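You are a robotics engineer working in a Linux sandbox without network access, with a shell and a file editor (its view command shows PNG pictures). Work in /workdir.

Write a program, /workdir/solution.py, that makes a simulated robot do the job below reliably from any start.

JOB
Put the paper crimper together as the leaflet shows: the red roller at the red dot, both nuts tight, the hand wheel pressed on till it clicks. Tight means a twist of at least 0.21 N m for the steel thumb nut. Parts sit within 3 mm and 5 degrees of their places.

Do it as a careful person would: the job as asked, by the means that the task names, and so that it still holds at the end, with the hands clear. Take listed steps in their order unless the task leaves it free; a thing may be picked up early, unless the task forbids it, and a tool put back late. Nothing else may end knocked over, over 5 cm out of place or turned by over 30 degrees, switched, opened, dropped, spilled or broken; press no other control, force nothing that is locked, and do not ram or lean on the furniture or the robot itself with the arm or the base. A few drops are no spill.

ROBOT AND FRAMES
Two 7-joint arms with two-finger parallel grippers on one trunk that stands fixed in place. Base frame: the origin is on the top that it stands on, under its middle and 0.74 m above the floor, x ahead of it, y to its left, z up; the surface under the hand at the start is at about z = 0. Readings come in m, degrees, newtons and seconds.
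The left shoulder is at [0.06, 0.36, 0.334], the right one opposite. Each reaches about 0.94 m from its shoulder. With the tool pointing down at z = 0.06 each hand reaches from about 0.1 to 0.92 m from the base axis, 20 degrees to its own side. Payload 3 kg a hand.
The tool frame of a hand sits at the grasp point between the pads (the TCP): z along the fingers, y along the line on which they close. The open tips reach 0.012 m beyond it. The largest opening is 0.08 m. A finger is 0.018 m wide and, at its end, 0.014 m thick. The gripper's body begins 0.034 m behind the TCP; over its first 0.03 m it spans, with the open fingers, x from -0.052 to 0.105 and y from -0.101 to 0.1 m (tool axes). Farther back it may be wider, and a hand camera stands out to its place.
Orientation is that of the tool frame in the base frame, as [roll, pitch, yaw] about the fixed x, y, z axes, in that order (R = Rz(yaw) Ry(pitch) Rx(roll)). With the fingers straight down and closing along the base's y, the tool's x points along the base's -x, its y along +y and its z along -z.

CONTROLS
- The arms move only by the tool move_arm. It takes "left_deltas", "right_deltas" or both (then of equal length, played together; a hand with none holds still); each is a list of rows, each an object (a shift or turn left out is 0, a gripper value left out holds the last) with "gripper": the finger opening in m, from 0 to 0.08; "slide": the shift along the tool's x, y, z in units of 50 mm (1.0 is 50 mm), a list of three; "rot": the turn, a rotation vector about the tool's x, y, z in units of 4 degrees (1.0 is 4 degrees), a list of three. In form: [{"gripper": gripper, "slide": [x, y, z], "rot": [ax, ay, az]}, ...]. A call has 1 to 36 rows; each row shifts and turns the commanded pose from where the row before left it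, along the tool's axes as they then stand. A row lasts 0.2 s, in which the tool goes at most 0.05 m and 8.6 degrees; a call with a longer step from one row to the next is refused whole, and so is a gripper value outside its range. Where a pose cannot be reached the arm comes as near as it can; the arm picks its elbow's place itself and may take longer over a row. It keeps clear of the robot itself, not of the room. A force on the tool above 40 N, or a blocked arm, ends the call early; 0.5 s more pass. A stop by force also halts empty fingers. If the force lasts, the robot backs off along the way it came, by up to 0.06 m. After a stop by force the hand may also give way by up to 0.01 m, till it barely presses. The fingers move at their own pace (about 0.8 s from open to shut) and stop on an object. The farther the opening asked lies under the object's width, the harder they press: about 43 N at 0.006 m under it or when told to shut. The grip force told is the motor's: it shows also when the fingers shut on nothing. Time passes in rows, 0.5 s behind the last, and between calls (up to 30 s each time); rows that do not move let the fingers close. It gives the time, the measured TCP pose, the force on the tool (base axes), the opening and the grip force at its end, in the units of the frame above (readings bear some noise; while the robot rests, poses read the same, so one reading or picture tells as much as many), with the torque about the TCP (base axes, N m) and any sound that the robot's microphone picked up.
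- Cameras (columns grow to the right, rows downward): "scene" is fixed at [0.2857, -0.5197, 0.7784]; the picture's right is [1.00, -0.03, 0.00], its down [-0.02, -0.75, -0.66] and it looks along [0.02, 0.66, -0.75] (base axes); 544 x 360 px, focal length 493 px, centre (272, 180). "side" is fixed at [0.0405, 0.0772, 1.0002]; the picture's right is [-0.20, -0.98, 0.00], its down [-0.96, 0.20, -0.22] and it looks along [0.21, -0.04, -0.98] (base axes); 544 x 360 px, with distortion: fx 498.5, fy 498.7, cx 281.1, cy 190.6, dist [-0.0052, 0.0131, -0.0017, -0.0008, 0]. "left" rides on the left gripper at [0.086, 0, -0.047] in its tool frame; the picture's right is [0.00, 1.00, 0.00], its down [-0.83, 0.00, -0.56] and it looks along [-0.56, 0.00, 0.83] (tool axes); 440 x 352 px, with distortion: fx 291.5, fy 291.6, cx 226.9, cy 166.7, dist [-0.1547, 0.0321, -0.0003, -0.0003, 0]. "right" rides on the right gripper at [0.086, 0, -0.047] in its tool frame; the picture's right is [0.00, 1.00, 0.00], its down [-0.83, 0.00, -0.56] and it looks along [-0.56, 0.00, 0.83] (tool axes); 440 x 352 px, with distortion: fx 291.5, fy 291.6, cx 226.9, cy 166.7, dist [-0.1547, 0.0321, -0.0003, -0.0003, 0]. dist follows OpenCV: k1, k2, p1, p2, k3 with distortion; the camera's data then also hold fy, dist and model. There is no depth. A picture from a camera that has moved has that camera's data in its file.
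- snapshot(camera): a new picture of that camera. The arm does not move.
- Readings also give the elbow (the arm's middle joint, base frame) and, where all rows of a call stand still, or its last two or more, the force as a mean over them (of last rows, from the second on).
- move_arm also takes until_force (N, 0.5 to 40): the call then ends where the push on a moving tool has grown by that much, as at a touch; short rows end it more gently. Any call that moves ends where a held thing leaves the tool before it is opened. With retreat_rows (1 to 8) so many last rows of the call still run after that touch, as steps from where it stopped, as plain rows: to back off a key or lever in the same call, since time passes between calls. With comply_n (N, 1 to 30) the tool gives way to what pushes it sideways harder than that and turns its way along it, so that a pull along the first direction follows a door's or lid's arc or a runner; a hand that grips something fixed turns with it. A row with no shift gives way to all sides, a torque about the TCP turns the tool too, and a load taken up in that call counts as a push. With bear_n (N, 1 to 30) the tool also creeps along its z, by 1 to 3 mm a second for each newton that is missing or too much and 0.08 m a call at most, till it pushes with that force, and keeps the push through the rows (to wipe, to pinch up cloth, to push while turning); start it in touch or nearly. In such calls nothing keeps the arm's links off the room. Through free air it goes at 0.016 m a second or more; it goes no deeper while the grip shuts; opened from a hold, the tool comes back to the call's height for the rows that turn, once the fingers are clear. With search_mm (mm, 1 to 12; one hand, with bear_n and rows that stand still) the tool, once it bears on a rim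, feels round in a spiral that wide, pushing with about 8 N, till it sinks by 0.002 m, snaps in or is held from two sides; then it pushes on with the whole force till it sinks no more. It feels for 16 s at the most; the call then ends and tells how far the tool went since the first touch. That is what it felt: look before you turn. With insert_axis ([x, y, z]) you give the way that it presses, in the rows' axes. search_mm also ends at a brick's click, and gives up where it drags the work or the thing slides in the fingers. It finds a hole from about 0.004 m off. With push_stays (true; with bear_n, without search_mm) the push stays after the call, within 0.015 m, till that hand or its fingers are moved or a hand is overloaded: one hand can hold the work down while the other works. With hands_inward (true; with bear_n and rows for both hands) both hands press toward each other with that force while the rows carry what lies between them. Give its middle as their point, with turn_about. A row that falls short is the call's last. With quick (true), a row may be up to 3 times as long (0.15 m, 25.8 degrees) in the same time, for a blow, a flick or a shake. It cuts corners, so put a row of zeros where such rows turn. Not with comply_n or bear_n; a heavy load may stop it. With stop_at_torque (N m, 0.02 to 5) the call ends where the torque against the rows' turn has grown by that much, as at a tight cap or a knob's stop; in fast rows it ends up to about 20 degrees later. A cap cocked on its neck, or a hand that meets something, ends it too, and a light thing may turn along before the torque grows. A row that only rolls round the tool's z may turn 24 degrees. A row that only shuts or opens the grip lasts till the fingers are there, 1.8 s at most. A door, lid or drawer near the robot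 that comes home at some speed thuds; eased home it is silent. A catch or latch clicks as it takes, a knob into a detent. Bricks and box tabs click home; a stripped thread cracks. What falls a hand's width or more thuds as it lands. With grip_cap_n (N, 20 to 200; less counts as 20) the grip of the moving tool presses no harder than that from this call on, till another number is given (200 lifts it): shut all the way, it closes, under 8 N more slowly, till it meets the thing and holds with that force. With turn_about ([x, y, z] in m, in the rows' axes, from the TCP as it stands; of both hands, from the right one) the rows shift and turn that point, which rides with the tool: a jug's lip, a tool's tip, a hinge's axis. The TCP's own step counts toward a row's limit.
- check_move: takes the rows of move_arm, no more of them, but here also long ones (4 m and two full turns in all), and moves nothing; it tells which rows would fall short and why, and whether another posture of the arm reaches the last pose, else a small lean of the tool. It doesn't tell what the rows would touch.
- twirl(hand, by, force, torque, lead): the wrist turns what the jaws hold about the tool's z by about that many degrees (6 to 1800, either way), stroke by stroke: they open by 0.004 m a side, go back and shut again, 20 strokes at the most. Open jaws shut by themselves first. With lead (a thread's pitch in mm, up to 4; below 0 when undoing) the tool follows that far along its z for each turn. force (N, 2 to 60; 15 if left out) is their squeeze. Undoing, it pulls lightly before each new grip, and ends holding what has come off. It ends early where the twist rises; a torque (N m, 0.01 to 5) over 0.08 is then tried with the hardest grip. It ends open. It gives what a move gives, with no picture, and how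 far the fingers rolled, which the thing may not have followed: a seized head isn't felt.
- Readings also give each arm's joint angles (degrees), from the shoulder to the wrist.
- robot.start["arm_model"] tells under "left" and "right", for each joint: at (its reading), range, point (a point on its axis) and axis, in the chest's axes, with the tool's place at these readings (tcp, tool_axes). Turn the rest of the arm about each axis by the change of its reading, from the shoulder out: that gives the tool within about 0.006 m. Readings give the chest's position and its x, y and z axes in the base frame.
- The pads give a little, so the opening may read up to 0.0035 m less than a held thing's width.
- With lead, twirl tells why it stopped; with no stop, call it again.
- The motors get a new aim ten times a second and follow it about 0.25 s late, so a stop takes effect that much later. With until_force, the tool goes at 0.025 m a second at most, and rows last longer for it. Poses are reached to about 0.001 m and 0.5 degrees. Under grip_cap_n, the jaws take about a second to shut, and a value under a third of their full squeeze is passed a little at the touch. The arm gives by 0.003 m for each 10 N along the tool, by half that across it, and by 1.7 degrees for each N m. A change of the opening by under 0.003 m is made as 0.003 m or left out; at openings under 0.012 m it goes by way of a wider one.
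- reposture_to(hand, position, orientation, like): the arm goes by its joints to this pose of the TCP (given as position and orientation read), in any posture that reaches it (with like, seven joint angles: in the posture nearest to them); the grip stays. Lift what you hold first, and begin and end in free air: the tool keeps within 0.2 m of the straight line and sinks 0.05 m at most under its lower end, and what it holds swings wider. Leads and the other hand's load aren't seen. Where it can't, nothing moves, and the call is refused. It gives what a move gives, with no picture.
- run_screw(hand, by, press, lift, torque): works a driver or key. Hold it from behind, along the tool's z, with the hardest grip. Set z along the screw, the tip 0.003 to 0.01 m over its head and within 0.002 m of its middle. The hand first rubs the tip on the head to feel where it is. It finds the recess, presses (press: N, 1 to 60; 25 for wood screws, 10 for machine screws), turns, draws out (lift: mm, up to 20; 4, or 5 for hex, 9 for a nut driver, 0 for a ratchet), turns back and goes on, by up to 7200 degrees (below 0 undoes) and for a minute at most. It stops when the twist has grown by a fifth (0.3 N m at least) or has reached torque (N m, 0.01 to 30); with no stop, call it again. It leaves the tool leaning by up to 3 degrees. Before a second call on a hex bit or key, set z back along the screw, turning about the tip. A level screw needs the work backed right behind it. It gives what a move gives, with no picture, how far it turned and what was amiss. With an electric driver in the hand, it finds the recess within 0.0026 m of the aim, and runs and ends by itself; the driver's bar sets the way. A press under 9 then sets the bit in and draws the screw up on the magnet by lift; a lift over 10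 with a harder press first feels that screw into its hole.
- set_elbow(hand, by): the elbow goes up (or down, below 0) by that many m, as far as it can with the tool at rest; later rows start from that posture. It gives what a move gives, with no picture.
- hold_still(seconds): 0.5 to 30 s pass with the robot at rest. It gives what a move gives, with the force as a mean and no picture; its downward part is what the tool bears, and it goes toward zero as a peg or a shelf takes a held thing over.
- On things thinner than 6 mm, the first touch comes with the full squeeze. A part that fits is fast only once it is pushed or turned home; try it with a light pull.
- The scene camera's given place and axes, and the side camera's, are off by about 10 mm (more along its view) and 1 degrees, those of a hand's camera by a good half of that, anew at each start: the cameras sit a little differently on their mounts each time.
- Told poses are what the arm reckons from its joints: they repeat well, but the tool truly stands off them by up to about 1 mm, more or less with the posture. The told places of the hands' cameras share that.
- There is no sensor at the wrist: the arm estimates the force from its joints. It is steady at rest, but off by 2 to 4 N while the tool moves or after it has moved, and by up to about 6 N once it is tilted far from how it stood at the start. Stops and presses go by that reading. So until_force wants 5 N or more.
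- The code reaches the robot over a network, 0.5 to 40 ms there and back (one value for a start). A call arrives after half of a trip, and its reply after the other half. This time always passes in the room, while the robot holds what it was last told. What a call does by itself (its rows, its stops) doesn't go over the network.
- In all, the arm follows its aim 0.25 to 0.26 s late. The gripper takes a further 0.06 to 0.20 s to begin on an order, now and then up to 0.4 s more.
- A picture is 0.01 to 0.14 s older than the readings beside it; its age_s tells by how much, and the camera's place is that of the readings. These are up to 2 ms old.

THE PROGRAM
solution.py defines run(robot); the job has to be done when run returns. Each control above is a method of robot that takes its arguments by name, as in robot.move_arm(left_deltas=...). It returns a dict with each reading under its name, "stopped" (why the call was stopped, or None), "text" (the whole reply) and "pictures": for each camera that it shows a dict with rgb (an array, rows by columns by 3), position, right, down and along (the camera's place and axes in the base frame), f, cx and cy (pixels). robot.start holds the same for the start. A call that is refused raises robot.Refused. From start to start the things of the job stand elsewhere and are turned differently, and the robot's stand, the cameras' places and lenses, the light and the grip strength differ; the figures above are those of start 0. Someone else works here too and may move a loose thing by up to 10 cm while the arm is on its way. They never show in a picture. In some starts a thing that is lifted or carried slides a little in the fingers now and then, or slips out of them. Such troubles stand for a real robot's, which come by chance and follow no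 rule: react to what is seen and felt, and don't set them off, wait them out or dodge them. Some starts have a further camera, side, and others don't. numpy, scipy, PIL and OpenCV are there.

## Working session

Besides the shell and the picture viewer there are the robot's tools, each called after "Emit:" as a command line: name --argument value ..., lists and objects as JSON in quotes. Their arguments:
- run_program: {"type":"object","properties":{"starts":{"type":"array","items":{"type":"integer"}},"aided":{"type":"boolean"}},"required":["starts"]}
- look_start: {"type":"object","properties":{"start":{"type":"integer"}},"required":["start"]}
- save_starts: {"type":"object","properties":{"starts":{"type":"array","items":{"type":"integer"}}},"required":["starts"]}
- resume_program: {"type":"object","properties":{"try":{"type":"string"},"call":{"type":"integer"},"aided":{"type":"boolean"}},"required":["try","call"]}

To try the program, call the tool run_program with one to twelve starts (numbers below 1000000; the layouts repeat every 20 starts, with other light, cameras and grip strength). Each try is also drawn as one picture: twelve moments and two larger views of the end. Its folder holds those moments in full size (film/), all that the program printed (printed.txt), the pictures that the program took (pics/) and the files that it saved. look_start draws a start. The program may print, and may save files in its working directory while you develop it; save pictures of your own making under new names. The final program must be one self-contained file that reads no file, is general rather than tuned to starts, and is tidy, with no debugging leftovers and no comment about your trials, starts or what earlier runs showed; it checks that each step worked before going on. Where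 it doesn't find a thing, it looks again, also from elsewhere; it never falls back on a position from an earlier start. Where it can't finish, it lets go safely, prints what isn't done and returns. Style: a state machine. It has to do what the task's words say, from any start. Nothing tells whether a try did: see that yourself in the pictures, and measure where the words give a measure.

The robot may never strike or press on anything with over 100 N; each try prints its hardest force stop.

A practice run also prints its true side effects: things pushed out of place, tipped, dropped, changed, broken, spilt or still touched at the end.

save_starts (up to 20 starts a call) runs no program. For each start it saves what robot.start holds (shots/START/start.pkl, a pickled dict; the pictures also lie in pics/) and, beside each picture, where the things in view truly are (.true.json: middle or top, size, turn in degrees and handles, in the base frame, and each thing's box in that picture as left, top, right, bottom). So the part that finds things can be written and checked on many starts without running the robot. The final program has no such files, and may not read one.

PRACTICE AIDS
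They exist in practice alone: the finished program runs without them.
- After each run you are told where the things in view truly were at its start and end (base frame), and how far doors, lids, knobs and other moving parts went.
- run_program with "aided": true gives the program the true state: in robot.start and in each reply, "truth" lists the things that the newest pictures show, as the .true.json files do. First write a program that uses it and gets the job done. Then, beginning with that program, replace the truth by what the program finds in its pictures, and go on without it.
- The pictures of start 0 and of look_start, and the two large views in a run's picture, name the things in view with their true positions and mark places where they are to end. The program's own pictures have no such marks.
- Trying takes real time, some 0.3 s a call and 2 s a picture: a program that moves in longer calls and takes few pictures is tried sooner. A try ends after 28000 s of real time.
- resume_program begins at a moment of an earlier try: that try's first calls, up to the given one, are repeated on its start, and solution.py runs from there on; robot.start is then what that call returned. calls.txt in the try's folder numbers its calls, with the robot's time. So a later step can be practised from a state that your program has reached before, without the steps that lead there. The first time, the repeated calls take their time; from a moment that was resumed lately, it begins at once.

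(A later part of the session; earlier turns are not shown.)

```bash
cd /workdir && cat src/70_bench.py src/75_errands.py
```

```text
# ---------------------------------------------------------------- what is known of the bench

@dataclass(frozen=True)
class Seat:
    """The place of a part in the crimper: x along the base and the height of its middle, in mm.

    A part that has to be fastened first comes to rest higher by slack.
    """

    label: str
    shape: Shape
    x: float
    height: float
    slack: float = 0.0


# The leaflet's steps in their order; within a step the order is free.
STEPS = [[Seat("lower bush", BUSH, x, 19) for x in (-15.5, 15.5)],
         [Seat("red roller", DRIVE, -15.5, 69)],
         [Seat("idle roller", IDLER, 15.5, 62)],
         [Seat("sleeve", SLEEVE, x, 58) for x in (-66, 66)],
         [Seat("plate", PLATE, 0, 103)],
         [Seat("upper bush", BUSH, x, 109) for x in (-15.5, 15.5)],
         [Seat("thumb nut", NUT, x, 117, 7.3) for x in (-66, 66)],
         [Seat("hand wheel", WHEEL, -15.5, 132.9, 1.2)]]
SEATS = [seat for step in STEPS for seat in step]


class Bench:
    """The things on the bench, as far as the pictures have shown them."""

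    def __init__(self):
        self.things = []
        self.base = None
        self.dot_seen = False
        self.clutter = NO_POINTS
        self.walls = np.array(NEAREST_WALLS)
        self.backdrop = None
        self.refuted = []

    def others(self, *left_out):
        return [thing for thing in self.things if thing not in left_out]

    def loose(self, shape=None):
        return [thing for thing in self.things
                if thing.shape in KIT and not thing.fixed and shape in (None, thing.shape)]

    def around(self, things=None):
        skins = [thing.skin for thing in (self.things if things is None else things)]
        return Surroundings(np.vstack([self.clutter, *skins]), self.walls, self.backdrop)

    def seated(self, seat):
        """The part as it is to sit in the crimper."""
        place = self.base.pose.place(seat.x * MM * X) * (1, 1, 0) + seat.height * MM * Z
        return Thing(seat.shape, Pose(place, self.base.pose.R), fixed=True, score=1.0)

    def occupant(self, seat):
        place = self.seated(seat).pose.p
        return next((thing for thing in self.things if thing.fixed and thing.shape is seat.shape
                     and np.linalg.norm(thing.pose.p - place) < 0.01), None)

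    def is_started(self, thing, seat):
        """Whether a loose part already stands on a seat on which it has to be fastened."""
        offset = thing.pose.p - self.seated(seat).pose.p
        return seat.slack > 0 and upright(thing) and flat(offset) < 4 * MM and abs(offset[2]) < (seat.slack + 4) * MM

    def open_seats(self):
        """The seats that are still empty in the first step that has any."""
        return next(filter(None, ([seat for seat in step if not self.occupant(seat)] for step in STEPS)), [])

    def learn(self, views):
        """Finds what stands fast, and from that how the cameras sit. Tells whether the base was found."""
        mounts = list(dict.fromkeys(view.mount for view in views))
        for mount in mounts:
            mount.grey = np.median([view.table_colour() for view in views if view.mount is mount], axis=0)
        pairs = [[base, *guess_slabs(views, PLATE, [base])] for base in guess_slabs(views, BASE, (), 2)]
        if not pairs:
            return False
        slabs = max(pairs, key=lambda pair: sum(slab.score for slab in pair)) + guess_slabs(views, BLOCK, (), 2)
        for mount in mounts:
            trial = [replace(slab) for slab in slabs]
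            fit(trial, [on_floor()] * len(trial), [view for view in views if view.mount is mount], trial,
                (12, 8, 5, 3, 2, 1.5, 1, 1), mount)
        fit(trial, [on_floor()] * len(trial), views, trial)
        for slab in trial:
            slab.score = agreement(slab, views, trial)
        if trial[0].score < BELIEVED:
            return False
        self.base = replace(trial[0], fixed=True)
        self.things = [self.base] + [slab for slab in trial[1:] if slab.score > BELIEVED]
        leaflet = find_leaflet(views, self.base, self.things)
        easels = [leaflet, next_easel(leaflet, self.base)]
        self.things += easels
        self.walls = np.array([leaflet.skin[:, 0].max() + 5 * MM, find_wall(views, self.things)])
        self.backdrop = Surroundings(np.vstack([easel.skin for easel in easels]), self.walls)
        return True

    def check(self, views):
        """Fits the loose things that the pictures show, and forgets those that are gone. Gives these."""
        gone = []
        for thing in [thing for thing in self.things if not thing.fixed]:
            others = self.others(thing)
            clear = [view for view in views if shown(thing, view, others)]
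            if not clear:
                continue
            trial, clear = replace(thing), best_views(thing, clear, others, 5)
            fit([trial], [on_floor()], clear, others)
            score = likeness(trial, clear, others)
            if score < SUSPECTED / 2 or max(score, agreement(trial, clear, others)) < 0.9 * SUSPECTED:
                gone.append(thing)
            elif len(clear) > 2:
                thing.pose = trial.pose
        self.things = self.others(*gone)
        return [thing for thing in gone if thing.believed]

    def take_in(self, views):
        """Takes in the parts that have fallen into their seats; as loose, if they need fastening or may sit askew."""
        for seat in self.open_seats():
            home = self.seated(seat)
            trials = [replace(home, pose=home.pose.shifted(rise * MM * Z))
                      for rise in np.linspace(0, seat.slack, 1 + int(seat.slack / 3))]
            for trial in trials:
                trial.score = seating(trial, views, self.things)
            part = max(trials, key=lambda trial: trial.score)
            part.fixed = not seat.slack and (part.score > SURE or not part.shape.is_small)
            part.inspected = seat.slack > 0
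            if part.score > BELIEVED and self.missing(part.shape) and not overlaps(part, self.loose()):
                self.things.append(part)

    def shaky(self):
        """The seated parts that a falling thing can knock out, as no stud, shaft or later part holds them."""
        def is_free(thing):
            points = np.vstack([other.skin for other in self.others(thing)])
            return level_gaps(thing.pose.p[None], points[points[:, 2] > thing.pose.p[2]])[0] > 0.012

        return [thing for thing in map(self.occupant, SEATS) if thing and is_free(thing)]

    def unseat(self, thing):
        """Forgets a part that has left its seat. What was put in after it has to go in again."""
        self.things.remove(thing)
        step = next(number for number, step in enumerate(STEPS) if not all(map(self.occupant, step)))
        for part in filter(None, map(self.occupant, itertools.chain(*STEPS[step + 1:]))):
            part.fixed = False

    def missing(self, shape):
        return {BLOCK: 2, **KIT}[shape] - sum(thing.shape is shape and thing.believed for thing in self.things)

    def complete(self, views, grid=GRID):
        """Looks for the red dot and for the parts that are not known yet, or only suspected."""
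        self.things = [thing for thing in self.things if thing.fixed or thing.believed]
        for shape in filter(self.missing, (BLOCK, *KIT)):
            refuted = [other.pose.p for other in self.refuted if other.shape is shape]
            found = find_parts(views, shape, self.things, self.missing(shape) + len(refuted), grid=grid)
            found = [thing for thing in found
                     if thing.score > SURE or all(flat(place - thing.pose.p) > 0.012 for place in refuted)]
            self.things += found[:self.missing(shape)]
        for sleeve in self.loose(SLEEVE):
            peg = replace(resting(PEG, sleeve.pose.p, sleeve.foot), fixed=True)
            if upright(sleeve) and sleeve.foot > 0.02 and not overlaps_peg(peg, self.things):
                self.things.append(peg)
        self.clutter = apart_from(self.clutter, [thing for thing in self.things if thing.believed])
        self.look_for_dot(views)

    def refute(self, things):
        """Forgets some things, and takes nothing at their places for such a part again unless it is sure."""
        self.things = self.others(*things)
        self.refuted += things

    def look_for_dot(self, views):
        side = None if self.dot_seen else find_dot(views, self.base, self.things)
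        if side == 1:
            self.base.pose = Pose(self.base.pose.p, self.base.pose.R @ about(Z, 180))
        self.dot_seen = self.dot_seen or side is not None

    def resting_on(self, thing):
        """The loose parts that lie on the thing."""
        return [other for other in self.loose() if other is not thing and other.foot > thing.pose.p[2]
                and level_gaps(other.skin, thing.skin).min() < 3 * MM]

    def blocking(self, seat):
        """The loose parts that are in the way of a seat's part."""
        part = self.seated(seat)
        return [other for other in self.loose()
                if other.top > part.foot and level_gaps(other.skin, part.skin).min() < 2 * MM]

    def free_places(self, thing, count=8):
        """Some places on the bare table with much room around them, neither at the crimper nor far off."""
        places = GRID[::6, ::6].reshape(-1, 3)
        taken = np.vstack([self.clutter, *[other.skin for other in self.others(thing)]])
        room = np.minimum(level_gaps(places, taken), (self.walls - places[:, :2]).min(1) - 0.1)
        room = np.minimum(room, np.minimum(level_gaps(places, self.base.skin) - 0.04, places[:, 0] - 0.14))
        room[np.linalg.norm(places - self.base.pose.p, axis=1) > 0.33] = 0.0
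        worth = np.minimum(room, 0.08) - 0.08 * np.linalg.norm(places - thing.pose.p, axis=1)
        worth[room < np.linalg.norm(thing.shape.skin[:, :2], axis=1).max() + 0.012] = -np.inf
        chosen = []
        while len(chosen) < count and worth.max() > -np.inf:
            chosen.append(places[worth.argmax()])
            worth[np.linalg.norm(places - chosen[-1], axis=1) < 0.08] = -np.inf
        return chosen

    def free_holes(self, roller):
        """The mouths of the parts blocks' empty holes; for a roller that stands, those well away from it."""
        blocks = [thing for thing in self.things if thing.shape is BLOCK]
        taken = np.vstack([other.skin for other in self.others(roller, *blocks)])
        mouths = (block.pose.place((x, y, BLOCK.half)) for block in blocks for x, y, _ in BLOCK.holes)
        return [mouth for mouth in mouths if level_gaps(mouth[None], taken)[0] > roller.shape.radius + 5 * MM
                and not (upright(roller) and flat(mouth - roller.pose.p) < 0.1)]


def overlaps_peg(peg, things):
    return any(thing.shape is PEG and flat(thing.pose.p - peg.pose.p) < 0.01 for thing in things)


def seating(thing, views, others):
    """From 0 to 1: how well the pictures show the thing at its pose, within what a seat allows."""
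    trial, views = replace(thing), best_views(thing, views, others, 5)
    others = [other for other in others if other is not thing]
    fit([trial], [freedom(np.eye(3) * 1.5 * MM, [X, Y])], views, others)
    return likeness(trial, views, others) if trial.pose.apart(thing.pose)[0] < 3 * MM else 0.0


def sag(thing, view):
    """How far a held thing has slid down in the fingers, by the picture of that hand's camera."""
    drops, across = np.arange(-2, 12, 0.5) * MM, view.tool.R[:, 1]
    match = [max(agreement(replace(thing, pose=thing.pose.shifted(aside * MM * across - drop * Z)), [view])
                 for aside in (-0.5, 0, 0.5)) for drop in drops]
    return drops[np.argmax(match)] if max(match) > np.median(match) + 0.08 else 0.0


# ---------------------------------------------------------------- deciding what to do next

@dataclass
class Errand:
    """A plan with its purpose: to bring a part to a seat or, without one, to lay it down elsewhere."""

    plan: Plan
    seat: Seat = None


def seat_goals(bench, seat):
    pose = bench.seated(seat).pose.shifted(seat.slack * MM * Z)
    if seat.shape.is_round:
        return around_the_axis(pose.p)
    return [(Pose(pose.p, pose.R @ about(Z, yaw)), 0.0) for yaw in (0, 180)]


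def table_goals(bench, thing, tilts):
    """The new poses on the free places of the table with one of the tilts; each of these has a cost.

    A roller stands much more safely with its shaft in a hole of a parts block.
    """
    goals, places = [], bench.free_places(thing)
    for tilt, cost in tilts:
        if thing.shape in (DRIVE, IDLER) and tilt < 3:
            for mouth in bench.free_holes(thing):
                goals += around_the_axis(mouth + (thing.shape.half - SHAFT) * Z, 0.0, 15, cost)
            cost += AWKWARD
        for (rank, place), side in itertools.product(enumerate(places), (1, -1) if tilt % 180 else (1,)):
            if flat(place - thing.pose.p) > 0.05 or abs(tilt - thing.tilt) > 3:
                middle = resting(thing.shape, place, 0.0, tilt).pose.p
                goals += around_the_axis(middle, side * tilt, 45, cost + 0.15 * rank)
    return goals


def settled(shape, pose):
    """A part as it comes to lie when it is let go on the table in a pose."""
    tilt = angle_between(pose.axis, Z)
    if not shape.is_small:
        return Thing(shape, pose)
    return resting(shape, pose.p, 0.0, min(shape.tilts, key=lambda rest: abs(rest - tilt)), bearing(pose.axis))


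def plan_seating(bench, thing, seats, arms, things, limit=DEAR):
    """The errand that brings a part straight to one of the seats among these things, or None."""
    seats = ([seat for seat in seats if bench.is_started(thing, seat)]
             or [seat for seat in seats if not set(bench.blocking(seat)) & set(things)])
    if not seats or set(bench.resting_on(thing)) & set(things):
        return None
    if not upright(thing) and (thing.shape.is_small or thing.shape is IDLER):
        return None
    holds = straight_holds(thing) if thing.shape is NUT else square_holds(thing)
    goals = Goals([goal for seat in seats for goal in seat_goals(bench, seat)])
    plan = plan_move(thing, holds, goals, arms, bench.around(things), limit, enough=1.5)
    return plan and Errand(plan, min(seats, key=lambda seat: flat(bench.seated(seat).pose.p - plan.put.thing.p)))


def turning_tilts(thing):
    """The tilts at which to let go of a part so that it comes to lie nearer to upright, each with a cost."""
    if upright(thing) or not thing.shape.is_round:
        return []
    if not thing.shape.is_small:
        return [(0, 0.0)]
    if thing.tilt < 120:
        return [(0, 0.0), (7, 0.3), (14, 0.8), (21, 2.5)]
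    return [(90, 0.0), (97, 0.2), (103, 0.8)] + ([] if thing.shape is WHEEL else [(110, 2.0)])


def outlook(bench, thing, arms, things):
    """What the next move of a part will cost: turning it, or else seating it."""
    if tilts := turning_tilts(thing):
        holds, goals = square_holds(thing), table_goals(bench, thing, tilts)
    else:
        holds = straight_holds(thing) if thing.shape is NUT else square_holds(thing)
        goals = [goal for seat in SEATS if seat.shape is thing.shape and not bench.occupant(seat)
                 for goal in seat_goals(bench, seat)]
    plan = plan_move(thing, holds, Goals(goals), dict.fromkeys(arms, 0.0), bench.around(things), enough=2.5)
    return plan.cost if plan else DEAR


def plan_laying(bench, thing, arms, things, tries=6):
    """The errand that lays a part on a free place, as near to upright as the hand can turn it, or None.

    Of some tries, that one is taken which is cheapest together with the move after it.
    """
    if set(bench.resting_on(thing)) & set(things):
        return None
    around, as_it_lies = bench.around(things), [(0 if upright(thing) else thing.tilt, 0.0)]
    for family, tilts in ((square_holds, turning_tilts(thing)), (square_holds, as_it_lies), (rough_holds, as_it_lies)):
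        holds, goals, best = family(thing), table_goals(bench, thing, tilts), (math.inf, None)
        for _ in range(tries):
            plan = plan_move(thing, holds, Goals(goals), arms, around, enough=2.5)
            if plan is None:
                break
            then = settled(thing.shape, plan.put.thing)
            cost = outlook(bench, then, arms, things) if tries > 1 else 0.0
            best = min(best, (plan.cost + cost, plan), key=lambda pair: pair[0])
            if cost < AWKWARD:
                break
            goals = [(pose, cost) for pose, cost in goals if flat(pose.p - then.pose.p) > MM
                     or not upright(then) and pose.axis[:2] @ then.pose.axis[:2] < 0.2]
        if best[1]:
            return Errand(best[1])
    return None


def grasp_cost(bench, thing, arms, things):
    """What it costs to take a part from among these things; most of all from under one of them."""
    above = np.vstack([other.skin for other in things])
    if level_gaps(thing.skin, above[above[:, 2] > thing.top + 0.03]).min() < 1.5 * MM:
        return 2 * AWKWARD
    plan = plan_move(thing, square_holds(thing), None, dict.fromkeys(arms, 0.0), bench.around(things), 2 * AWKWARD, 2.0)
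    return plan.cost if plan else 2 * AWKWARD


def later_trouble(bench, thing, seats, arms):
    """What it will cost to take a part once these seats are filled, if that is more than it does now."""
    if level_gaps(thing.skin, bench.base.skin).min() > 0.11:
        return 0.0
    standing = bench.others(*bench.loose())
    later = grasp_cost(bench, thing, arms, standing + [bench.seated(seat) for seat in seats])
    return later if later > AWKWARD / 2 and grasp_cost(bench, thing, arms, standing) < later - 1 else 0.0


def plan_clearing(bench, places, is_freed, arms, *spared):
    """The errand that lays aside a loose part near the places without which is_freed holds, or None."""
    def distance(other):
        return level_gaps(other.skin, np.array(places)).min()

    near = sorted((other for other in bench.loose() if other not in spared and distance(other) < 0.15), key=distance)
    if not near or not is_freed(bench.others(*spared, *near)):
        return None
    culprits = (other for other in near if is_freed(bench.others(*spared, other)))
    return first(plan_laying(bench, other, arms, bench.others(other)) for other in itertools.chain(culprits, near))


def plan_rescue(bench, thing, arms):
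    """The errand that lays a part aside or, where that cannot be done yet, one that is in its way."""
    return (plan_laying(bench, thing, arms, bench.others(thing))
            or plan_clearing(bench, [thing.pose.p],
                             lambda things: plan_laying(bench, thing, arms, things, 1), arms, thing))


def first(results):
    return next(filter(None, results), None)


def next_errand(bench, seats, arms):
    """What brings the present step on, or None. Parts that the step would shut in are taken out first."""
    parts = bench.loose(seats[0].shape)
    errand = first(plan_rescue(bench, thing, arms) for thing in bench.loose()
                   if thing not in parts and later_trouble(bench, thing, seats, arms) > AWKWARD)
    if errand:
        return errand
    urgency, limit = dict.fromkeys(parts, 0.0), math.inf
    if len(parts) > len(seats):
        urgency = {thing: later_trouble(bench, thing, SEATS[:7], arms) + 5 * (thing.foot > 5 * MM) for thing in parts}
    for thing in sorted(parts, key=lambda part: -urgency[part]):
        if better := plan_seating(bench, thing, seats, arms, bench.others(thing), min(DEAR, limit + urgency[thing])):
            errand, limit = better, better.plan.cost - urgency[thing] - 1.0
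    places = [bench.seated(seat).pose.p for seat in seats]
    return (errand
            or first(plan_clearing(bench, [thing.pose.p, *places],
                                   lambda things: plan_seating(bench, thing, seats, arms, things), arms, thing)
                     for thing in parts)
            or first(plan_rescue(bench, thing, arms) for thing in sorted(parts, key=lambda part: part.tilt)))


def viewpoints(bench, thing, arm, count=3):
    """Stances from which the arm's camera sees the thing from near and from different sides."""
    around, others, points = bench.around(), bench.others(thing), thing.skin[::5]
    options = []
    for yaw in range(0, 360, 30):
        tools = [Pose(thing.pose.p * (1, 1, 0) + (thing.top + rise) * Z - 0.2 * rise * heading(yaw), tool_axes(yaw))
                 for rise in (0.08, 0.12, 0.17)]
        candidates = [Candidate(thing.pose, thing.pose.inverse() @ tool, arm.opening, around,
                                rank / 2 + 8 * behind(points, tool.place(CAMERA), others, thing).mean())
                      for rank, tool in enumerate(tools)
                      if min(around.hand_gap(tool), around.finger_gap(tool, arm.opening)) > 0.015]
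        options += filter(None, [best_stance(arm, sorted(candidates, key=lambda option: option.cost), 8.0)])
    chosen = []
    for stance in sorted(options, key=lambda stance: stance.cost):
        if all(stance.tool.apart(other.tool)[1] > 80 for other in chosen):
            chosen.append(stance)
    return sorted(chosen[:count], key=lambda stance: stance.q[6])
```

Emit:
run_program --starts '[100,101,102,103,104,105,106,107,108,109,110,111]' --aided false

```text
start 100: the program ran to its end; ended at 1018 s after 417 calls; force stops 0; side effects: none; picture: runs/053_start100/film.png
truly, at the start (base frame, m): brass bush middle [0.299, 0.037, 0.026], turned 121.0 degrees; brass bush middle [0.245, 0.252, 0.008], turned -53.0 degrees; spacer sleeve middle [0.403, 0.319, 0.066], turned -89.0 degrees; idle roller middle [0.392, 0.102, 0.055], turned 166.0 degrees; brass bush middle [0.139, 0.121, 0.008], turned -125.0 degrees; brass bush middle [0.312, 0.104, 0.026], turned 16.0 degrees; spacer sleeve middle [0.356, -0.188, 0.066], turned -91.0 degrees; drive roller middle [0.324, -0.067, 0.062], turned -95.0 degrees; bearing plate middle [0.136, -0.014, 0.005], turned -123.0 degrees; steel thumb nut middle [0.255, 0.142, 0.009], turned -146.0 degrees; steel thumb nut middle [0.236, -0.04, 0.009], turned 131.0 degrees; hand wheel middle [0.391, 0.013, 0.014], turned -32.0 degrees; paper crimper leaflet middle [0.544, 0.085, 0.133], turned -91.0 degrees; parts block middle [0.326, -0.156, 0.022], turned -91.0 degrees; parts block middle [0.372, 0.288, 0.022], turned -89.0 degrees; fondant embosser leaflet middle [0.539, -0.545, 0.133], turned -90.0 degrees
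truly, at the end (base frame, m): brass bush middle [0.308, 0.091, 0.019], turned -79.0 degrees; brass bush middle [0.308, 0.091, 0.109], turned -134.0 degrees; spacer sleeve middle [0.308, 0.009, 0.058], turned -39.0 degrees; idle roller middle [0.308, 0.091, 0.062], turned -134.0 degrees; brass bush middle [0.309, 0.06, 0.109], turned 23.0 degrees; brass bush middle [0.308, 0.06, 0.019], turned -165.0 degrees; spacer sleeve middle [0.308, 0.141, 0.058], turned -61.0 degrees; drive roller middle [0.308, 0.06, 0.069], turned -94.0 degrees; bearing plate middle [0.308, 0.075, 0.103], turned 90.0 degrees; steel thumb nut middle [0.308, 0.141, 0.117], turned -89.0 degrees; steel thumb nut middle [0.308, 0.009, 0.117], turned 103.0 degrees; hand wheel middle [0.308, 0.06, 0.133], turned -174.0 degrees
lower bush: in place
lower bush: in place
red roller: in place
idle roller: in place
sleeve: in place
sleeve: in place
plate: in place
upper bush: in place
upper bush: in place
thumb nut: in place
thumb nut: in place
hand wheel: in place
The crimper is put together.

start 101: the program ran to its end; ended at 1144 s after 532 calls; force stops 0; side effects: none; picture: runs/053_start101/film.png
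truly, at the start (base frame, m): brass bush middle [0.378, -0.003, 0.008], turned -139.0 degrees; brass bush middle [0.281, 0.294, 0.026], turned -114.0 degrees; spacer sleeve middle [0.429, 0.414, 0.066], turned -63.0 degrees; idle roller middle [0.353, 0.253, 0.055], turned -15.0 degrees; brass bush middle [0.313, 0.08, 0.008], turned 52.0 degrees; brass bush middle [0.466, 0.127, 0.008], turned 35.0 degrees; spacer sleeve middle [0.486, -0.125, 0.066], turned -91.0 degrees; drive roller middle [0.505, 0.08, 0.062], turned 88.0 degrees; bearing plate middle [0.18, -0.016, 0.005], turned -29.0 degrees; steel thumb nut middle [0.279, 0.287, 0.009], turned 23.0 degrees; steel thumb nut middle [0.341, -0.057, 0.009], turned 96.0 degrees; hand wheel middle [0.495, 0.19, 0.014], turned -9.0 degrees; parts block middle [0.455, -0.094, 0.022], turned -91.0 degrees; brass thumb nut middle [0.508, -0.28, 0.009], turned 90.0 degrees; paper crimper leaflet middle [0.642, 0.167, 0.133], turned -91.0 degrees; letter s tile middle [0.443, -0.29, 0.013], turned -93.0 degrees
truly, at the end (base frame, m): brass bush middle [0.408, 0.141, 0.019], turned -59.0 degrees; brass bush middle [0.408, 0.109, 0.019], turned -24.0 degrees; spacer sleeve middle [0.408, 0.191, 0.058], turned -33.0 degrees; idle roller middle [0.408, 0.141, 0.062], turned 54.0 degrees; brass bush middle [0.408, 0.141, 0.109], turned 102.0 degrees; brass bush middle [0.408, 0.109, 0.109], turned 93.0 degrees; spacer sleeve middle [0.409, 0.059, 0.058], turned -41.0 degrees; drive roller middle [0.408, 0.109, 0.069], turned 88.0 degrees; bearing plate middle [0.408, 0.126, 0.103], turned -90.0 degrees; steel thumb nut middle [0.408, 0.191, 0.117], turned -22.0 degrees; steel thumb nut middle [0.408, 0.059, 0.117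], turned 69.0 degrees; hand wheel middle [0.408, 0.109, 0.133], turned 131.0 degrees
lower bush: in place
lower bush: in place
red roller: in place
idle roller: in place
sleeve: in place
sleeve: in place
plate: in place
upper bush: in place
upper bush: in place
thumb nut: in place
thumb nut: in place
hand wheel: in place
The crimper is put together.

start 102: the program ran to its end; ended at 1160 s after 509 calls; force stops 0; side effects: none; picture: runs/053_start102/film.png
truly, at the start (base frame, m): brass bush middle [0.294, 0.239, 0.008], turned -37.0 degrees; brass bush middle [0.311, 0.343, 0.008], turned -34.0 degrees; spacer sleeve middle [0.463, 0.335, 0.066], turned -73.0 degrees; idle roller middle [0.481, 0.276, 0.061], turned -73.0 degrees; brass bush middle [0.558, -0.193, 0.008], turned 5.0 degrees; brass bush middle [0.41, 0.109, 0.026], turned -33.0 degrees; spacer sleeve middle [0.476, -0.163, 0.066], turned -102.0 degrees; drive roller middle [0.489, -0.103, 0.068], turned -102.0 degrees; bearing plate middle [0.169, -0.02, 0.005], turned -156.0 degrees; steel thumb nut middle [0.472, 0.154, 0.009], turned -165.0 degrees; steel thumb nut middle [0.303, -0.048, 0.009], turned 103.0 degrees; hand wheel middle [0.494, 0.029, 0.014], turned 113.0 degrees; parts block middle [0.443, 0.296, 0.022], turned -73.0 degrees; paper crimper leaflet middle [0.642, 0.076, 0.133], turned -90.0 degrees; parts block middle [0.452, -0.127, 0.022], turned -102.0 degrees
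truly, at the end (base frame, m): brass bush middle [0.408, 0.06, 0.109], turned -5.0 degrees; brass bush middle [0.408, 0.091, 0.109], turned 84.0 degrees; spacer sleeve middle [0.409, 0.141, 0.058], turned 137.0 degrees; idle roller middle [0.408, 0.091, 0.062], turned -4.0 degrees; brass bush middle [0.408, 0.091, 0.019], turned -126.0 degrees; brass bush middle [0.408, 0.059, 0.019], turned 83.0 degrees; spacer sleeve middle [0.408, 0.009, 0.058], turned -52.0 degrees; drive roller middle [0.407, 0.06, 0.069], turned -102.0 degrees; bearing plate middle [0.408, 0.075, 0.103], turned 90.0 degrees; steel thumb nut middle [0.408, 0.141, 0.117], turned 74.0 degrees; steel thumb nut middle [0.408, 0.009, 0.117], turned 79.0 degrees; hand wheel middle [0.407, 0.06, 0.133], turned -37.0 degrees
lower bush: in place
approach: the bush is no longer where it was
lower bush: in place
red roller: in place
idle roller: in place
sleeve: in place
sleeve: in place
plate: in place
upper bush: in place
approach: the right hand does not get down (it would fall short)
approach: the right hand does not get down (it would fall short)
upper bush: in place
thumb nut: in place
thumb nut: in place
hand wheel: in place
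The crimper is put together.

start 103: the program ran to its end; ended at 1014 s after 445 calls; force stops 0; side effects: none; picture: runs/053_start103/film.png
truly, at the start (base frame, m): brass bush middle [0.275, 0.255, 0.008], turned -58.0 degrees; brass bush middle [0.472, 0.151, 0.008], turned 93.0 degrees; spacer sleeve middle [0.491, 0.42, 0.066], turned -98.0 degrees; idle roller middle [0.428, 0.267, 0.055], turned 3.0 degrees; brass bush middle [0.414, 0.144, 0.026], turned 54.0 degrees; brass bush middle [0.439, 0.189, 0.026], turned -82.0 degrees; spacer sleeve middle [0.491, -0.101, 0.066], turned -82.0 degrees; drive roller middle [0.472, 0.082, 0.062], turned -95.0 degrees; bearing plate middle [0.227, 0.289, 0.005], turned 80.0 degrees; steel thumb nut middle [0.349, 0.387, 0.009], turned -178.0 degrees; steel thumb nut middle [0.251, -0.007, 0.009], turned -79.0 degrees; hand wheel middle [0.499, 0.253, 0.014], turned -10.0 degrees; paper crimper leaflet middle [0.646, 0.189, 0.133], turned -89.0 degrees; parts block middle [0.456, 0.394, 0.022], turned -98.0 degrees; parts block middle [0.456, -0.075, 0.022], turned -82.0 degrees
truly, at the end (base frame, m): brass bush middle [0.408, 0.191, 0.109], turned -27.0 degrees; brass bush middle [0.408, 0.16, 0.109], turned 25.0 degrees; spacer sleeve middle [0.408, 0.241, 0.058], turned -68.0 degrees; idle roller middle [0.408, 0.191, 0.062], turned 64.0 degrees; brass bush middle [0.408, 0.16, 0.019], turned 4.0 degrees; brass bush middle [0.408, 0.191, 0.019], turned -111.0 degrees; spacer sleeve middle [0.408, 0.109, 0.058], turned -31.0 degrees; drive roller middle [0.408, 0.16, 0.069], turned -95.0 degrees; bearing plate middle [0.408, 0.175, 0.103], turned 90.0 degrees; steel thumb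 nut middle [0.408, 0.241, 0.117], turned 155.0 degrees; steel thumb nut middle [0.408, 0.109, 0.117], turned -105.0 degrees; hand wheel middle [0.408, 0.16, 0.133], turned 130.0 degrees
lower bush: in place
lower bush: in place
red roller: in place
idle roller: in place
sleeve: in place
sleeve: in place
plate: in place
upper bush: in place
upper bush: in place
thumb nut: in place
thumb nut: in place
hand wheel: in place
The crimper is put together.

start 104: the program ran to its end; ended at 1112 s after 449 calls; force stops 0; side effects: none; picture: runs/053_start104/film.png
truly, at the start (base frame, m): brass bush middle [0.23, -0.013, 0.008], turned 151.0 degrees; brass bush middle [0.253, 0.044, 0.008], turned -15.0 degrees; spacer sleeve middle [0.497, 0.333, 0.066], turned -108.0 degrees; idle roller middle [0.363, 0.209, 0.055], turned 4.0 degrees; brass bush middle [0.34, 0.095, 0.008], turned 7.0 degrees; brass bush middle [0.39, 0.14, 0.026], turned 163.0 degrees; spacer sleeve middle [0.426, -0.165, 0.066], turned -74.0 degrees; drive roller middle [0.399, -0.025, 0.066], turned 76.0 degrees; bearing plate middle [0.255, 0.231, 0.005], turned 118.0 degrees; steel thumb nut middle [0.329, 0.367, 0.009], turned -8.0 degrees; steel thumb nut middle [0.318, 0.007, 0.009], turned -175.0 degrees; hand wheel middle [0.487, 0.048, 0.014], turned 132.0 degrees; paper crimper leaflet middle [0.649, 0.086, 0.133], turned -91.0 degrees; parts block middle [0.388, -0.144, 0.022], turned -74.0 degrees; brass thumb nut middle [0.508, -0.33, 0.009], turned 90.0 degrees; parts block middle [0.458, 0.314, 0.022], turned -108.0 degrees
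truly, at the end (base frame, m): brass bush middle [0.408, 0.09, 0.019], turned 31.0 degrees; brass bush middle [0.408, 0.091, 0.109], turned 35.0 degrees; spacer sleeve middle [0.408, 0.141, 0.058], turned -88.0 degrees; idle roller middle [0.408, 0.09, 0.062], turned 74.0 degrees; brass bush middle [0.408, 0.059, 0.019], turned 48.0 degrees; brass bush middle [0.408, 0.059, 0.109], turned 47.0 degrees; spacer sleeve middle [0.408, 0.009, 0.058], turned -24.0 degrees; drive roller middle [0.408, 0.059, 0.069], turned 55.0 degrees; bearing plate middle [0.408, 0.075, 0.103], turned 90.0 degrees; steel thumb nut middle [0.408, 0.141, 0.117], turned -35.0 degrees; steel thumb nut middle [0.408, 0.009, 0.117], turned 161.0 degrees; hand wheel middle [0.408, 0.059, 0.133], turned -49.0 degrees
lower bush: in place
lower bush: in place
red roller: in place
idle roller: in place
sleeve: in place
sleeve: in place
plate: in place
upper bush: in place
upper bush: in place
thumb nut: in place
thumb nut: in place
hand wheel: in place
The crimper is put together.

start 105: the program ran to its end; ended at 1635 s after 788 calls; force stops 0; side effects: none; picture: runs/053_start105/film.png
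truly, at the start (base frame, m): brass bush middle [0.242, 0.1, 0.008], turned 8.0 degrees; spacer sleeve middle [0.399, 0.297, 0.066], turned -88.0 degrees; idle roller middle [0.454, 0.146, 0.055], turned -38.0 degrees; brass bush middle [0.487, -0.241, 0.008], turned -168.0 degrees; brass bush middle [0.321, -0.085, 0.008], turned -56.0 degrees; spacer sleeve middle [0.479, -0.166, 0.066], turned -90.0 degrees; drive roller middle [0.508, -0.056, 0.062], turned 149.0 degrees; bearing plate middle [0.184, 0.052, 0.005], turned -31.0 degrees; steel thumb nut middle [0.301, 0.097, 0.009], turned 110.0 degrees; steel thumb nut middle [0.299, 0.04, 0.009], turned 94.0 degrees; hand wheel middle [0.478, 0.019, 0.014], turned -26.0 degrees; paper crimper leaflet middle [0.642, 0.127, 0.133], turned -89.0 degrees; parts block middle [0.37, 0.265, 0.022], turned -88.0 degrees; parts block middle [0.448, -0.135, 0.022], turned -90.0 degrees; brass thumb nut middle [0.508, -0.33, 0.009], turned 90.0 degrees; letter s tile middle [0.443, -0.34, 0.013], turned -93.0 degrees
truly, at the end (base frame, m): brass bush middle [0.408, 0.074, 0.039], turned 74.0 degrees; brass bush middle [0.409, -0.064, 0.008], turned -118.0 degrees; spacer sleeve middle [0.399, 0.296, 0.066], turned -88.0 degrees; idle roller middle [0.518, 0.192, 0.015], turned 153.0 degrees; brass bush middle [0.487, -0.241, 0.008], turned -168.0 degrees; brass bush middle [0.41, 0.088, 0.026], turned 31.0 degrees; spacer sleeve middle [0.479, -0.166, 0.066], turned -90.0 degrees; drive roller middle [0.414, 0.036, 0.062], turned -109.0 degrees; bearing plate middle [0.184, 0.052, 0.005], turned -31.0 degrees; steel thumb nut middle [0.301, 0.097, 0.009], turned 110.0 degrees; steel thumb nut middle [0.299,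 0.04, 0.009], turned 94.0 degrees; hand wheel middle [0.478, 0.034, 0.014], turned 145.0 degrees
lower bush: in place
lower bush: in place
insert: the right hand did not arrive (it fell short)
carry: the right hand did not arrive (it fell short)
lay: the right hand does not get down (stopped in row 6 (right hand): the force on the tool changed by as much as was asked; the commanded pose now lies on the row's line, as far along as the tool got)
lay: the right hand does not get down (stopped in row 5 (right hand): the force on the tool changed by as much as was asked; the commanded pose now lies on the row's line, as far along as the tool got)
lay: the right hand does not get down (stopped in row 6 (right hand): the force on the tool changed by as much as was asked; the commanded pose now lies on the row's line, as far along as the tool got)
lay: the right hand does not get down (stopped in row 5 (right hand): the force on the tool changed by as much as was asked; the commanded pose now lies on the row's line, as far along as the tool got)
carry: the right arm was stopped on its way (stopped (right hand): the held thing left the tool; the commanded pose is now the measured one)
red roller: in place
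insert: the idle roller does not go in
inspect: no idle roller shows where one was expected
insert: the idle roller does not go in
inspect: no idle roller shows where one was expected
verify: the red roller is not in its place
insert: the idle roller does not go in
inspect: no idle roller shows where one was expected
inspect: no red roller shows where one was expected
insert: the right hand does not get down (stopped in row 5 (right hand): the force on the tool changed by as much as was asked; the commanded pose now lies on the row's line, as far along as the tool got)
Not done: lower bush, red roller, idle roller, sleeve, sleeve, plate, upper bush, upper bush, thumb nut, thumb nut, hand wheel.

start 106: the program ran to its end; ended at 1450 s after 661 calls; force stops 0; side effects: none; picture: runs/053_start106/film.png
truly, at the start (base frame, m): brass bush middle [0.339, 0.073, 0.026], turned -96.0 degrees; brass bush middle [0.325, 0.216, 0.008], turned 31.0 degrees; spacer sleeve middle [0.42, 0.324, 0.066], turned -87.0 degrees; idle roller middle [0.493, 0.354, 0.055], turned -18.0 degrees; brass bush middle [0.202, -0.097, 0.008], turned -28.0 degrees; brass bush middle [0.328, 0.013, 0.026], turned -115.0 degrees; spacer sleeve middle [0.335, -0.202, 0.066], turned -89.0 degrees; drive roller middle [0.397, 0.003, 0.062], turned -90.0 degrees; bearing plate middle [0.17, 0.092, 0.005], turned 33.0 degrees; steel thumb nut middle [0.197, 0.24, 0.009], turned -135.0 degrees; steel thumb nut middle [0.314, -0.061, 0.009], turned -125.0 degrees; hand wheel middle [0.421, 0.17, 0.014], turned -165.0 degrees; paper crimper leaflet middle [0.582, 0.067, 0.133], turned -88.0 degrees; parts block middle [0.391, 0.291, 0.022], turned -87.0 degrees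; parts block middle [0.304, -0.171, 0.022], turned -89.0 degrees
truly, at the end (base frame, m): brass bush middle [0.358, 0.091, 0.019], turned 64.0 degrees; brass bush middle [0.358, 0.091, 0.109], turned 139.0 degrees; spacer sleeve middle [0.358, 0.141, 0.058], turned -136.0 degrees; idle roller middle [0.358, 0.092, 0.062], turned -138.0 degrees; brass bush middle [0.358, 0.06, 0.019], turned 146.0 degrees; brass bush middle [0.358, 0.06, 0.109], turned 77.0 degrees; spacer sleeve middle [0.358, 0.009, 0.058], turned 140.0 degrees; drive roller middle [0.358, 0.06, 0.069], turned -90.0 degrees; bearing plate middle [0.358, 0.076, 0.103], turned -90.0 degrees; steel thumb nut middle [0.358, 0.141, 0.117], turned -89.0 degrees; steel thumb nut middle [0.358, 0.009, 0.117], turned 180.0 degrees; hand wheel middle [0.358, 0.06, 0.133], turned -155.0 degrees
lower bush: in place
lower bush: in place
red roller: in place
idle roller: in place
sleeve: in place
sleeve: in place
plate: in place
upper bush: in place
upper bush: in place
thumb nut: in place
thumb nut: in place
hand wheel: in place
The crimper is put together.

start 107: the program ran to its end; ended at 1106 s after 468 calls; force stops 0; side effects: none; picture: runs/053_start107/film.png
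truly, at the start (base frame, m): brass bush middle [0.307, 0.115, 0.008], turned 106.0 degrees; brass bush middle [0.31, 0.241, 0.008], turned 10.0 degrees; spacer sleeve middle [0.476, 0.311, 0.066], turned -91.0 degrees; idle roller middle [0.58, 0.37, 0.055], turned -168.0 degrees; brass bush middle [0.287, 0.177, 0.008], turned -121.0 degrees; brass bush middle [0.238, -0.084, 0.008], turned 175.0 degrees; spacer sleeve middle [0.452, -0.182, 0.066], turned -100.0 degrees; drive roller middle [0.487, -0.028, 0.015], turned -90.0 degrees; bearing plate middle [0.255, 0.306, 0.005], turned -102.0 degrees; steel thumb nut middle [0.334, 0.162, 0.009], turned 168.0 degrees; steel thumb nut middle [0.256, -0.038, 0.009], turned 58.0 degrees; hand wheel middle [0.488, 0.139, 0.014], turned -105.0 degrees; parts block middle [0.444, 0.281, 0.022], turned -91.0 degrees; paper crimper leaflet middle [0.641, 0.07, 0.133], turned -89.0 degrees; parts block middle [0.427, -0.147, 0.022], turned -100.0 degrees; brass thumb nut middle [0.508, -0.33, 0.009], turned 90.0 degrees
truly, at the end (base frame, m): brass bush middle [0.409, 0.059, 0.109], turned 146.0 degrees; brass bush middle [0.408, 0.09, 0.019], turned -108.0 degrees; spacer sleeve middle [0.408, 0.141, 0.058], turned -61.0 degrees; idle roller middle [0.408, 0.09, 0.062], turned 82.0 degrees; brass bush middle [0.408, 0.059, 0.019], turned -53.0 degrees; brass bush middle [0.408, 0.091, 0.109], turned -165.0 degrees; spacer sleeve middle [0.408, 0.009, 0.058], turned 130.0 degrees; drive roller middle [0.408, 0.059, 0.069], turned -179.0 degrees; bearing plate middle [0.409, 0.075, 0.103], turned 90.0 degrees; steel thumb nut middle [0.408, 0.141, 0.117], turned -46.0 degrees; steel thumb nut middle [0.408, 0.009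, 0.117], turned 30.0 degrees; hand wheel middle [0.409, 0.059, 0.133], turned 45.0 degrees
lower bush: in place
lower bush: in place
red roller: in place
idle roller: in place
sleeve: in place
sleeve: in place
plate: in place
upper bush: in place
upper bush: in place
thumb nut: in place
thumb nut: in place
hand wheel: in place
The crimper is put together.

start 108: the program ran to its end; ended at 1475 s after 695 calls; force stops 0; side effects: none; picture: runs/053_start108/film.png
truly, at the start (base frame, m): brass bush middle [0.244, 0.315, 0.008], turned -178.0 degrees; brass bush middle [0.464, 0.102, 0.008], turned 26.0 degrees; spacer sleeve middle [0.461, 0.447, 0.066], turned -86.0 degrees; idle roller middle [0.377, 0.322, 0.055], turned -77.0 degrees; brass bush middle [0.299, -0.063, 0.008], turned -12.0 degrees; brass bush middle [0.327, -0.009, 0.008], turned 12.0 degrees; spacer sleeve middle [0.468, -0.103, 0.066], turned -96.0 degrees; drive roller middle [0.473, 0.032, 0.062], turned 44.0 degrees; bearing plate middle [0.226, 0.12, 0.005], turned -122.0 degrees; steel thumb nut middle [0.317, 0.428, 0.009], turned -171.0 degrees; steel thumb nut middle [0.317, -0.083, 0.009], turned 19.0 degrees; hand wheel middle [0.488, 0.187, 0.014], turned -79.0 degrees; paper crimper leaflet middle [0.645, 0.179, 0.133], turned -92.0 degrees; parts block middle [0.44, -0.068, 0.022], turned -96.0 degrees; parts block middle [0.432, 0.414, 0.022], turned -86.0 degrees; brass thumb nut middle [0.508, -0.23, 0.009], turned 90.0 degrees
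truly, at the end (base frame, m): brass bush middle [0.407, 0.159, 0.109], turned 139.0 degrees; spacer sleeve middle [0.408, 0.241, 0.058], turned -56.0 degrees; idle roller middle [0.408, 0.192, 0.062], turned -4.0 degrees; brass bush middle [0.408, 0.191, 0.019], turned 108.0 degrees; brass bush middle [0.407, 0.16, 0.019], turned 79.0 degrees; spacer sleeve middle [0.408, 0.109, 0.058], turned -63.0 degrees; drive roller middle [0.407, 0.16, 0.069], turned 59.0 degrees; bearing plate middle [0.408, 0.175, 0.103], turned -90.0 degrees; steel thumb nut middle [0.408, 0.241, 0.117], turned -154.0 degrees; steel thumb nut middle [0.408, 0.109, 0.117], turned -9.0 degrees; hand wheel middle [0.407, 0.16, 0.133], turned 112.0 degrees
lower bush: in place
lower bush: in place
red roller: in place
idle roller: in place
sleeve: in place
sleeve: in place
plate: in place
upper bush: in place
upper bush: in place
thumb nut: in place
thumb nut: in place
carry: the right arm was stopped on its way (stopped (right hand): the held thing left the tool; the commanded pose is now the measured one)
approach: the right arm finds no clear way
lay: the right hand does not get down (stopped in row 1 (right hand): the held thing left the tool; the commanded pose is now the measured one)
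hand wheel: in place
The crimper is put together.

start 109: the program ran to its end; ended at 1419 s after 655 calls; force stops 0; side effects: none; picture: runs/053_start109/film.png
truly, at the start (base frame, m): brass bush middle [0.286, 0.323, 0.008], turned 129.0 degrees; brass bush middle [0.457, 0.019, 0.01], turned -60.0 degrees; spacer sleeve middle [0.417, 0.411, 0.066], turned -67.0 degrees; idle roller middle [0.491, 0.267, 0.055], turned -7.0 degrees; brass bush middle [0.407, 0.181, 0.026], turned 15.0 degrees; brass bush middle [0.3, -0.096, 0.018], turned -56.0 degrees; spacer sleeve middle [0.477, -0.079, 0.066], turned -88.0 degrees; drive roller middle [0.512, 0.091, 0.015], turned -11.0 degrees; bearing plate middle [0.284, -0.028, 0.005], turned 115.0 degrees; steel thumb nut middle [0.285, 0.253, 0.009], turned -106.0 degrees; steel thumb nut middle [0.412, 0.047, 0.009], turned 73.0 degrees; hand wheel middle [0.482, 0.137, 0.014], turned -147.0 degrees; paper crimper leaflet middle [0.639, 0.175, 0.133], turned -90.0 degrees; parts block middle [0.4, 0.371, 0.022], turned -67.0 degrees; parts block middle [0.444, -0.05, 0.022], turned -88.0 degrees; brass thumb nut middle [0.508, -0.23, 0.009], turned 90.0 degrees
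truly, at the end (base frame, m): brass bush middle [0.408, 0.16, 0.109], turned 13.0 degrees; brass bush middle [0.409, 0.192, 0.109], turned -80.0 degrees; spacer sleeve middle [0.409, 0.241, 0.058], turned -87.0 degrees; idle roller middle [0.409, 0.191, 0.062], turned 67.0 degrees; brass bush middle [0.408, 0.16, 0.019], turned 35.0 degrees; brass bush middle [0.408, 0.191, 0.019], turned -154.0 degrees; spacer sleeve middle [0.408, 0.109, 0.058], turned -37.0 degrees; drive roller middle [0.408, 0.16, 0.069], turned -34.0 degrees; bearing plate middle [0.408, 0.176, 0.103], turned 90.0 degrees; steel thumb nut middle [0.408, 0.241, 0.117], turned -157.0 degrees; steel thumb nut middle [0.408, 0.109, 0.117], turned 42.0 degrees; hand wheel middle [0.408, 0.16, 0.133], turned 43.0 degrees
lower bush: in place
lower bush: in place
red roller: in place
idle roller: in place
sleeve: in place
sleeve: in place
plate: in place
upper bush: in place
approach: the nut is no longer where it was
grasp: the right hand does not get up (stopped in row 8 (right hand): the held thing left the tool; the commanded pose is now the measured one)
upper bush: in place
thumb nut: in place
thumb nut: in place
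hand wheel: in place
The crimper is put together.

start 110: the program ran to its end; ended at 1170 s after 556 calls; force stops 0; side effects: none; picture: runs/053_start110/film.png
truly, at the start (base frame, m): brass bush middle [0.317, -0.052, 0.008], turned -26.0 degrees; brass bush middle [0.304, 0.081, 0.008], turned 54.0 degrees; spacer sleeve middle [0.436, 0.327, 0.066], turned -87.0 degrees; idle roller middle [0.402, 0.13, 0.055], turned -94.0 degrees; brass bush middle [0.485, -0.215, 0.008], turned -177.0 degrees; brass bush middle [0.227, -0.125, 0.008], turned -26.0 degrees; spacer sleeve middle [0.45, -0.134, 0.066], turned -75.0 degrees; drive roller middle [0.453, 0.007, 0.062], turned 157.0 degrees; bearing plate middle [0.245, 0.256, 0.005], turned 123.0 degrees; steel thumb nut middle [0.194, 0.053, 0.009], turned -84.0 degrees; steel thumb nut middle [0.147, -0.002, 0.009], turned -179.0 degrees; hand wheel middle [0.447, 0.07, 0.014], turned 92.0 degrees; brass thumb nut middle [0.458, -0.33, 0.009], turned 90.0 degrees; paper crimper leaflet middle [0.601, 0.087, 0.133], turned -90.0 degrees; letter s tile middle [0.393, -0.34, 0.013], turned -93.0 degrees; parts block middle [0.412, -0.112, 0.022], turned -75.0 degrees
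truly, at the end (base frame, m): brass bush middle [0.358, 0.09, 0.019], turned -167.0 degrees; brass bush middle [0.358, 0.059, 0.019], turned 171.0 degrees; spacer sleeve middle [0.358, 0.141, 0.058], turned -56.0 degrees; idle roller middle [0.358, 0.09, 0.062], turned -24.0 degrees; brass bush middle [0.359, 0.06, 0.109], turned -95.0 degrees; brass bush middle [0.358, 0.09, 0.109], turned 113.0 degrees; spacer sleeve middle [0.358, 0.009, 0.058], turned -25.0 degrees; drive roller middle [0.358, 0.06, 0.069], turned 150.0 degrees; bearing plate middle [0.358, 0.075, 0.103], turned 90.0 degrees; steel thumb nut middle [0.358, 0.009, 0.117], turned -151.0 degrees; steel thumb nut middle [0.358, 0.141, 0.117], turned -10.0 degrees; hand wheel middle [0.358, 0.06, 0.133], turned -95.0 degrees
lower bush: in place
lower bush: in place
red roller: in place
idle roller: in place
sleeve: in place
sleeve: in place
plate: in place
upper bush: in place
upper bush: in place
thumb nut: in place
thumb nut: in place
hand wheel: in place
The crimper is put together.

start 111: the program ran to its end; ended at 1093 s after 482 calls; force stops 0; side effects: none; picture: runs/053_start111/film.png
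truly, at the start (base frame, m): brass bush middle [0.224, -0.009, 0.009], turned -123.0 degrees; brass bush middle [0.325, 0.34, 0.008], turned -160.0 degrees; spacer sleeve middle [0.461, 0.317, 0.066], turned -92.0 degrees; idle roller middle [0.556, 0.252, 0.055], turned -160.0 degrees; brass bush middle [0.261, -0.102, 0.008], turned 80.0 degrees; brass bush middle [0.35, -0.146, 0.008], turned 112.0 degrees; spacer sleeve middle [0.472, -0.165, 0.066], turned -107.0 degrees; drive roller middle [0.504, 0.074, 0.062], turned 81.0 degrees; bearing plate middle [0.352, 0.44, 0.005], turned 168.0 degrees; steel thumb nut middle [0.311, 0.08, 0.009], turned 88.0 degrees; steel thumb nut middle [0.224, 0.014, 0.009], turned -115.0 degrees; hand wheel middle [0.493, 0.16, 0.014], turned 177.0 degrees; paper crimper leaflet middle [0.637, -0.008, 0.133], turned -90.0 degrees; parts block middle [0.429, 0.287, 0.022], turned -92.0 degrees; parts block middle [0.451, -0.126, 0.022], turned -107.0 degrees; brass thumb nut middle [0.508, -0.33, 0.009], turned 90.0 degrees
truly, at the end (base frame, m): brass bush middle [0.409, 0.091, 0.109], turned 56.0 degrees; brass bush middle [0.408, 0.059, 0.019], turned -92.0 degrees; spacer sleeve middle [0.408, 0.141, 0.058], turned -62.0 degrees; idle roller middle [0.409, 0.091, 0.062], turned 90.0 degrees; brass bush middle [0.409, 0.059, 0.109], turned -61.0 degrees; brass bush middle [0.409, 0.091, 0.019], turned 41.0 degrees; spacer sleeve middle [0.408, 0.009, 0.058], turned 124.0 degrees; drive roller middle [0.409, 0.059, 0.069], turned 57.0 degrees; bearing plate middle [0.409, 0.075, 0.103], turned 90.0 degrees; steel thumb nut middle [0.408, 0.009, 0.117], turned 62.0 degrees; steel thumb nut middle [0.408, 0.141,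 0.117], turned -134.0 degrees; hand wheel middle [0.409, 0.059, 0.133], turned -43.0 degrees
lower bush: in place
lower bush: in place
carry: the left hand did not arrive (stopped in row 5 (left hand): the held thing left the tool; the commanded pose is now the measured one)
red roller: in place
idle roller: in place
sleeve: in place
sleeve: in place
plate: in place
upper bush: in place
upper bush: in place
thumb nut: in place
thumb nut: in place
hand wheel: in place
The crimper is put together.
```

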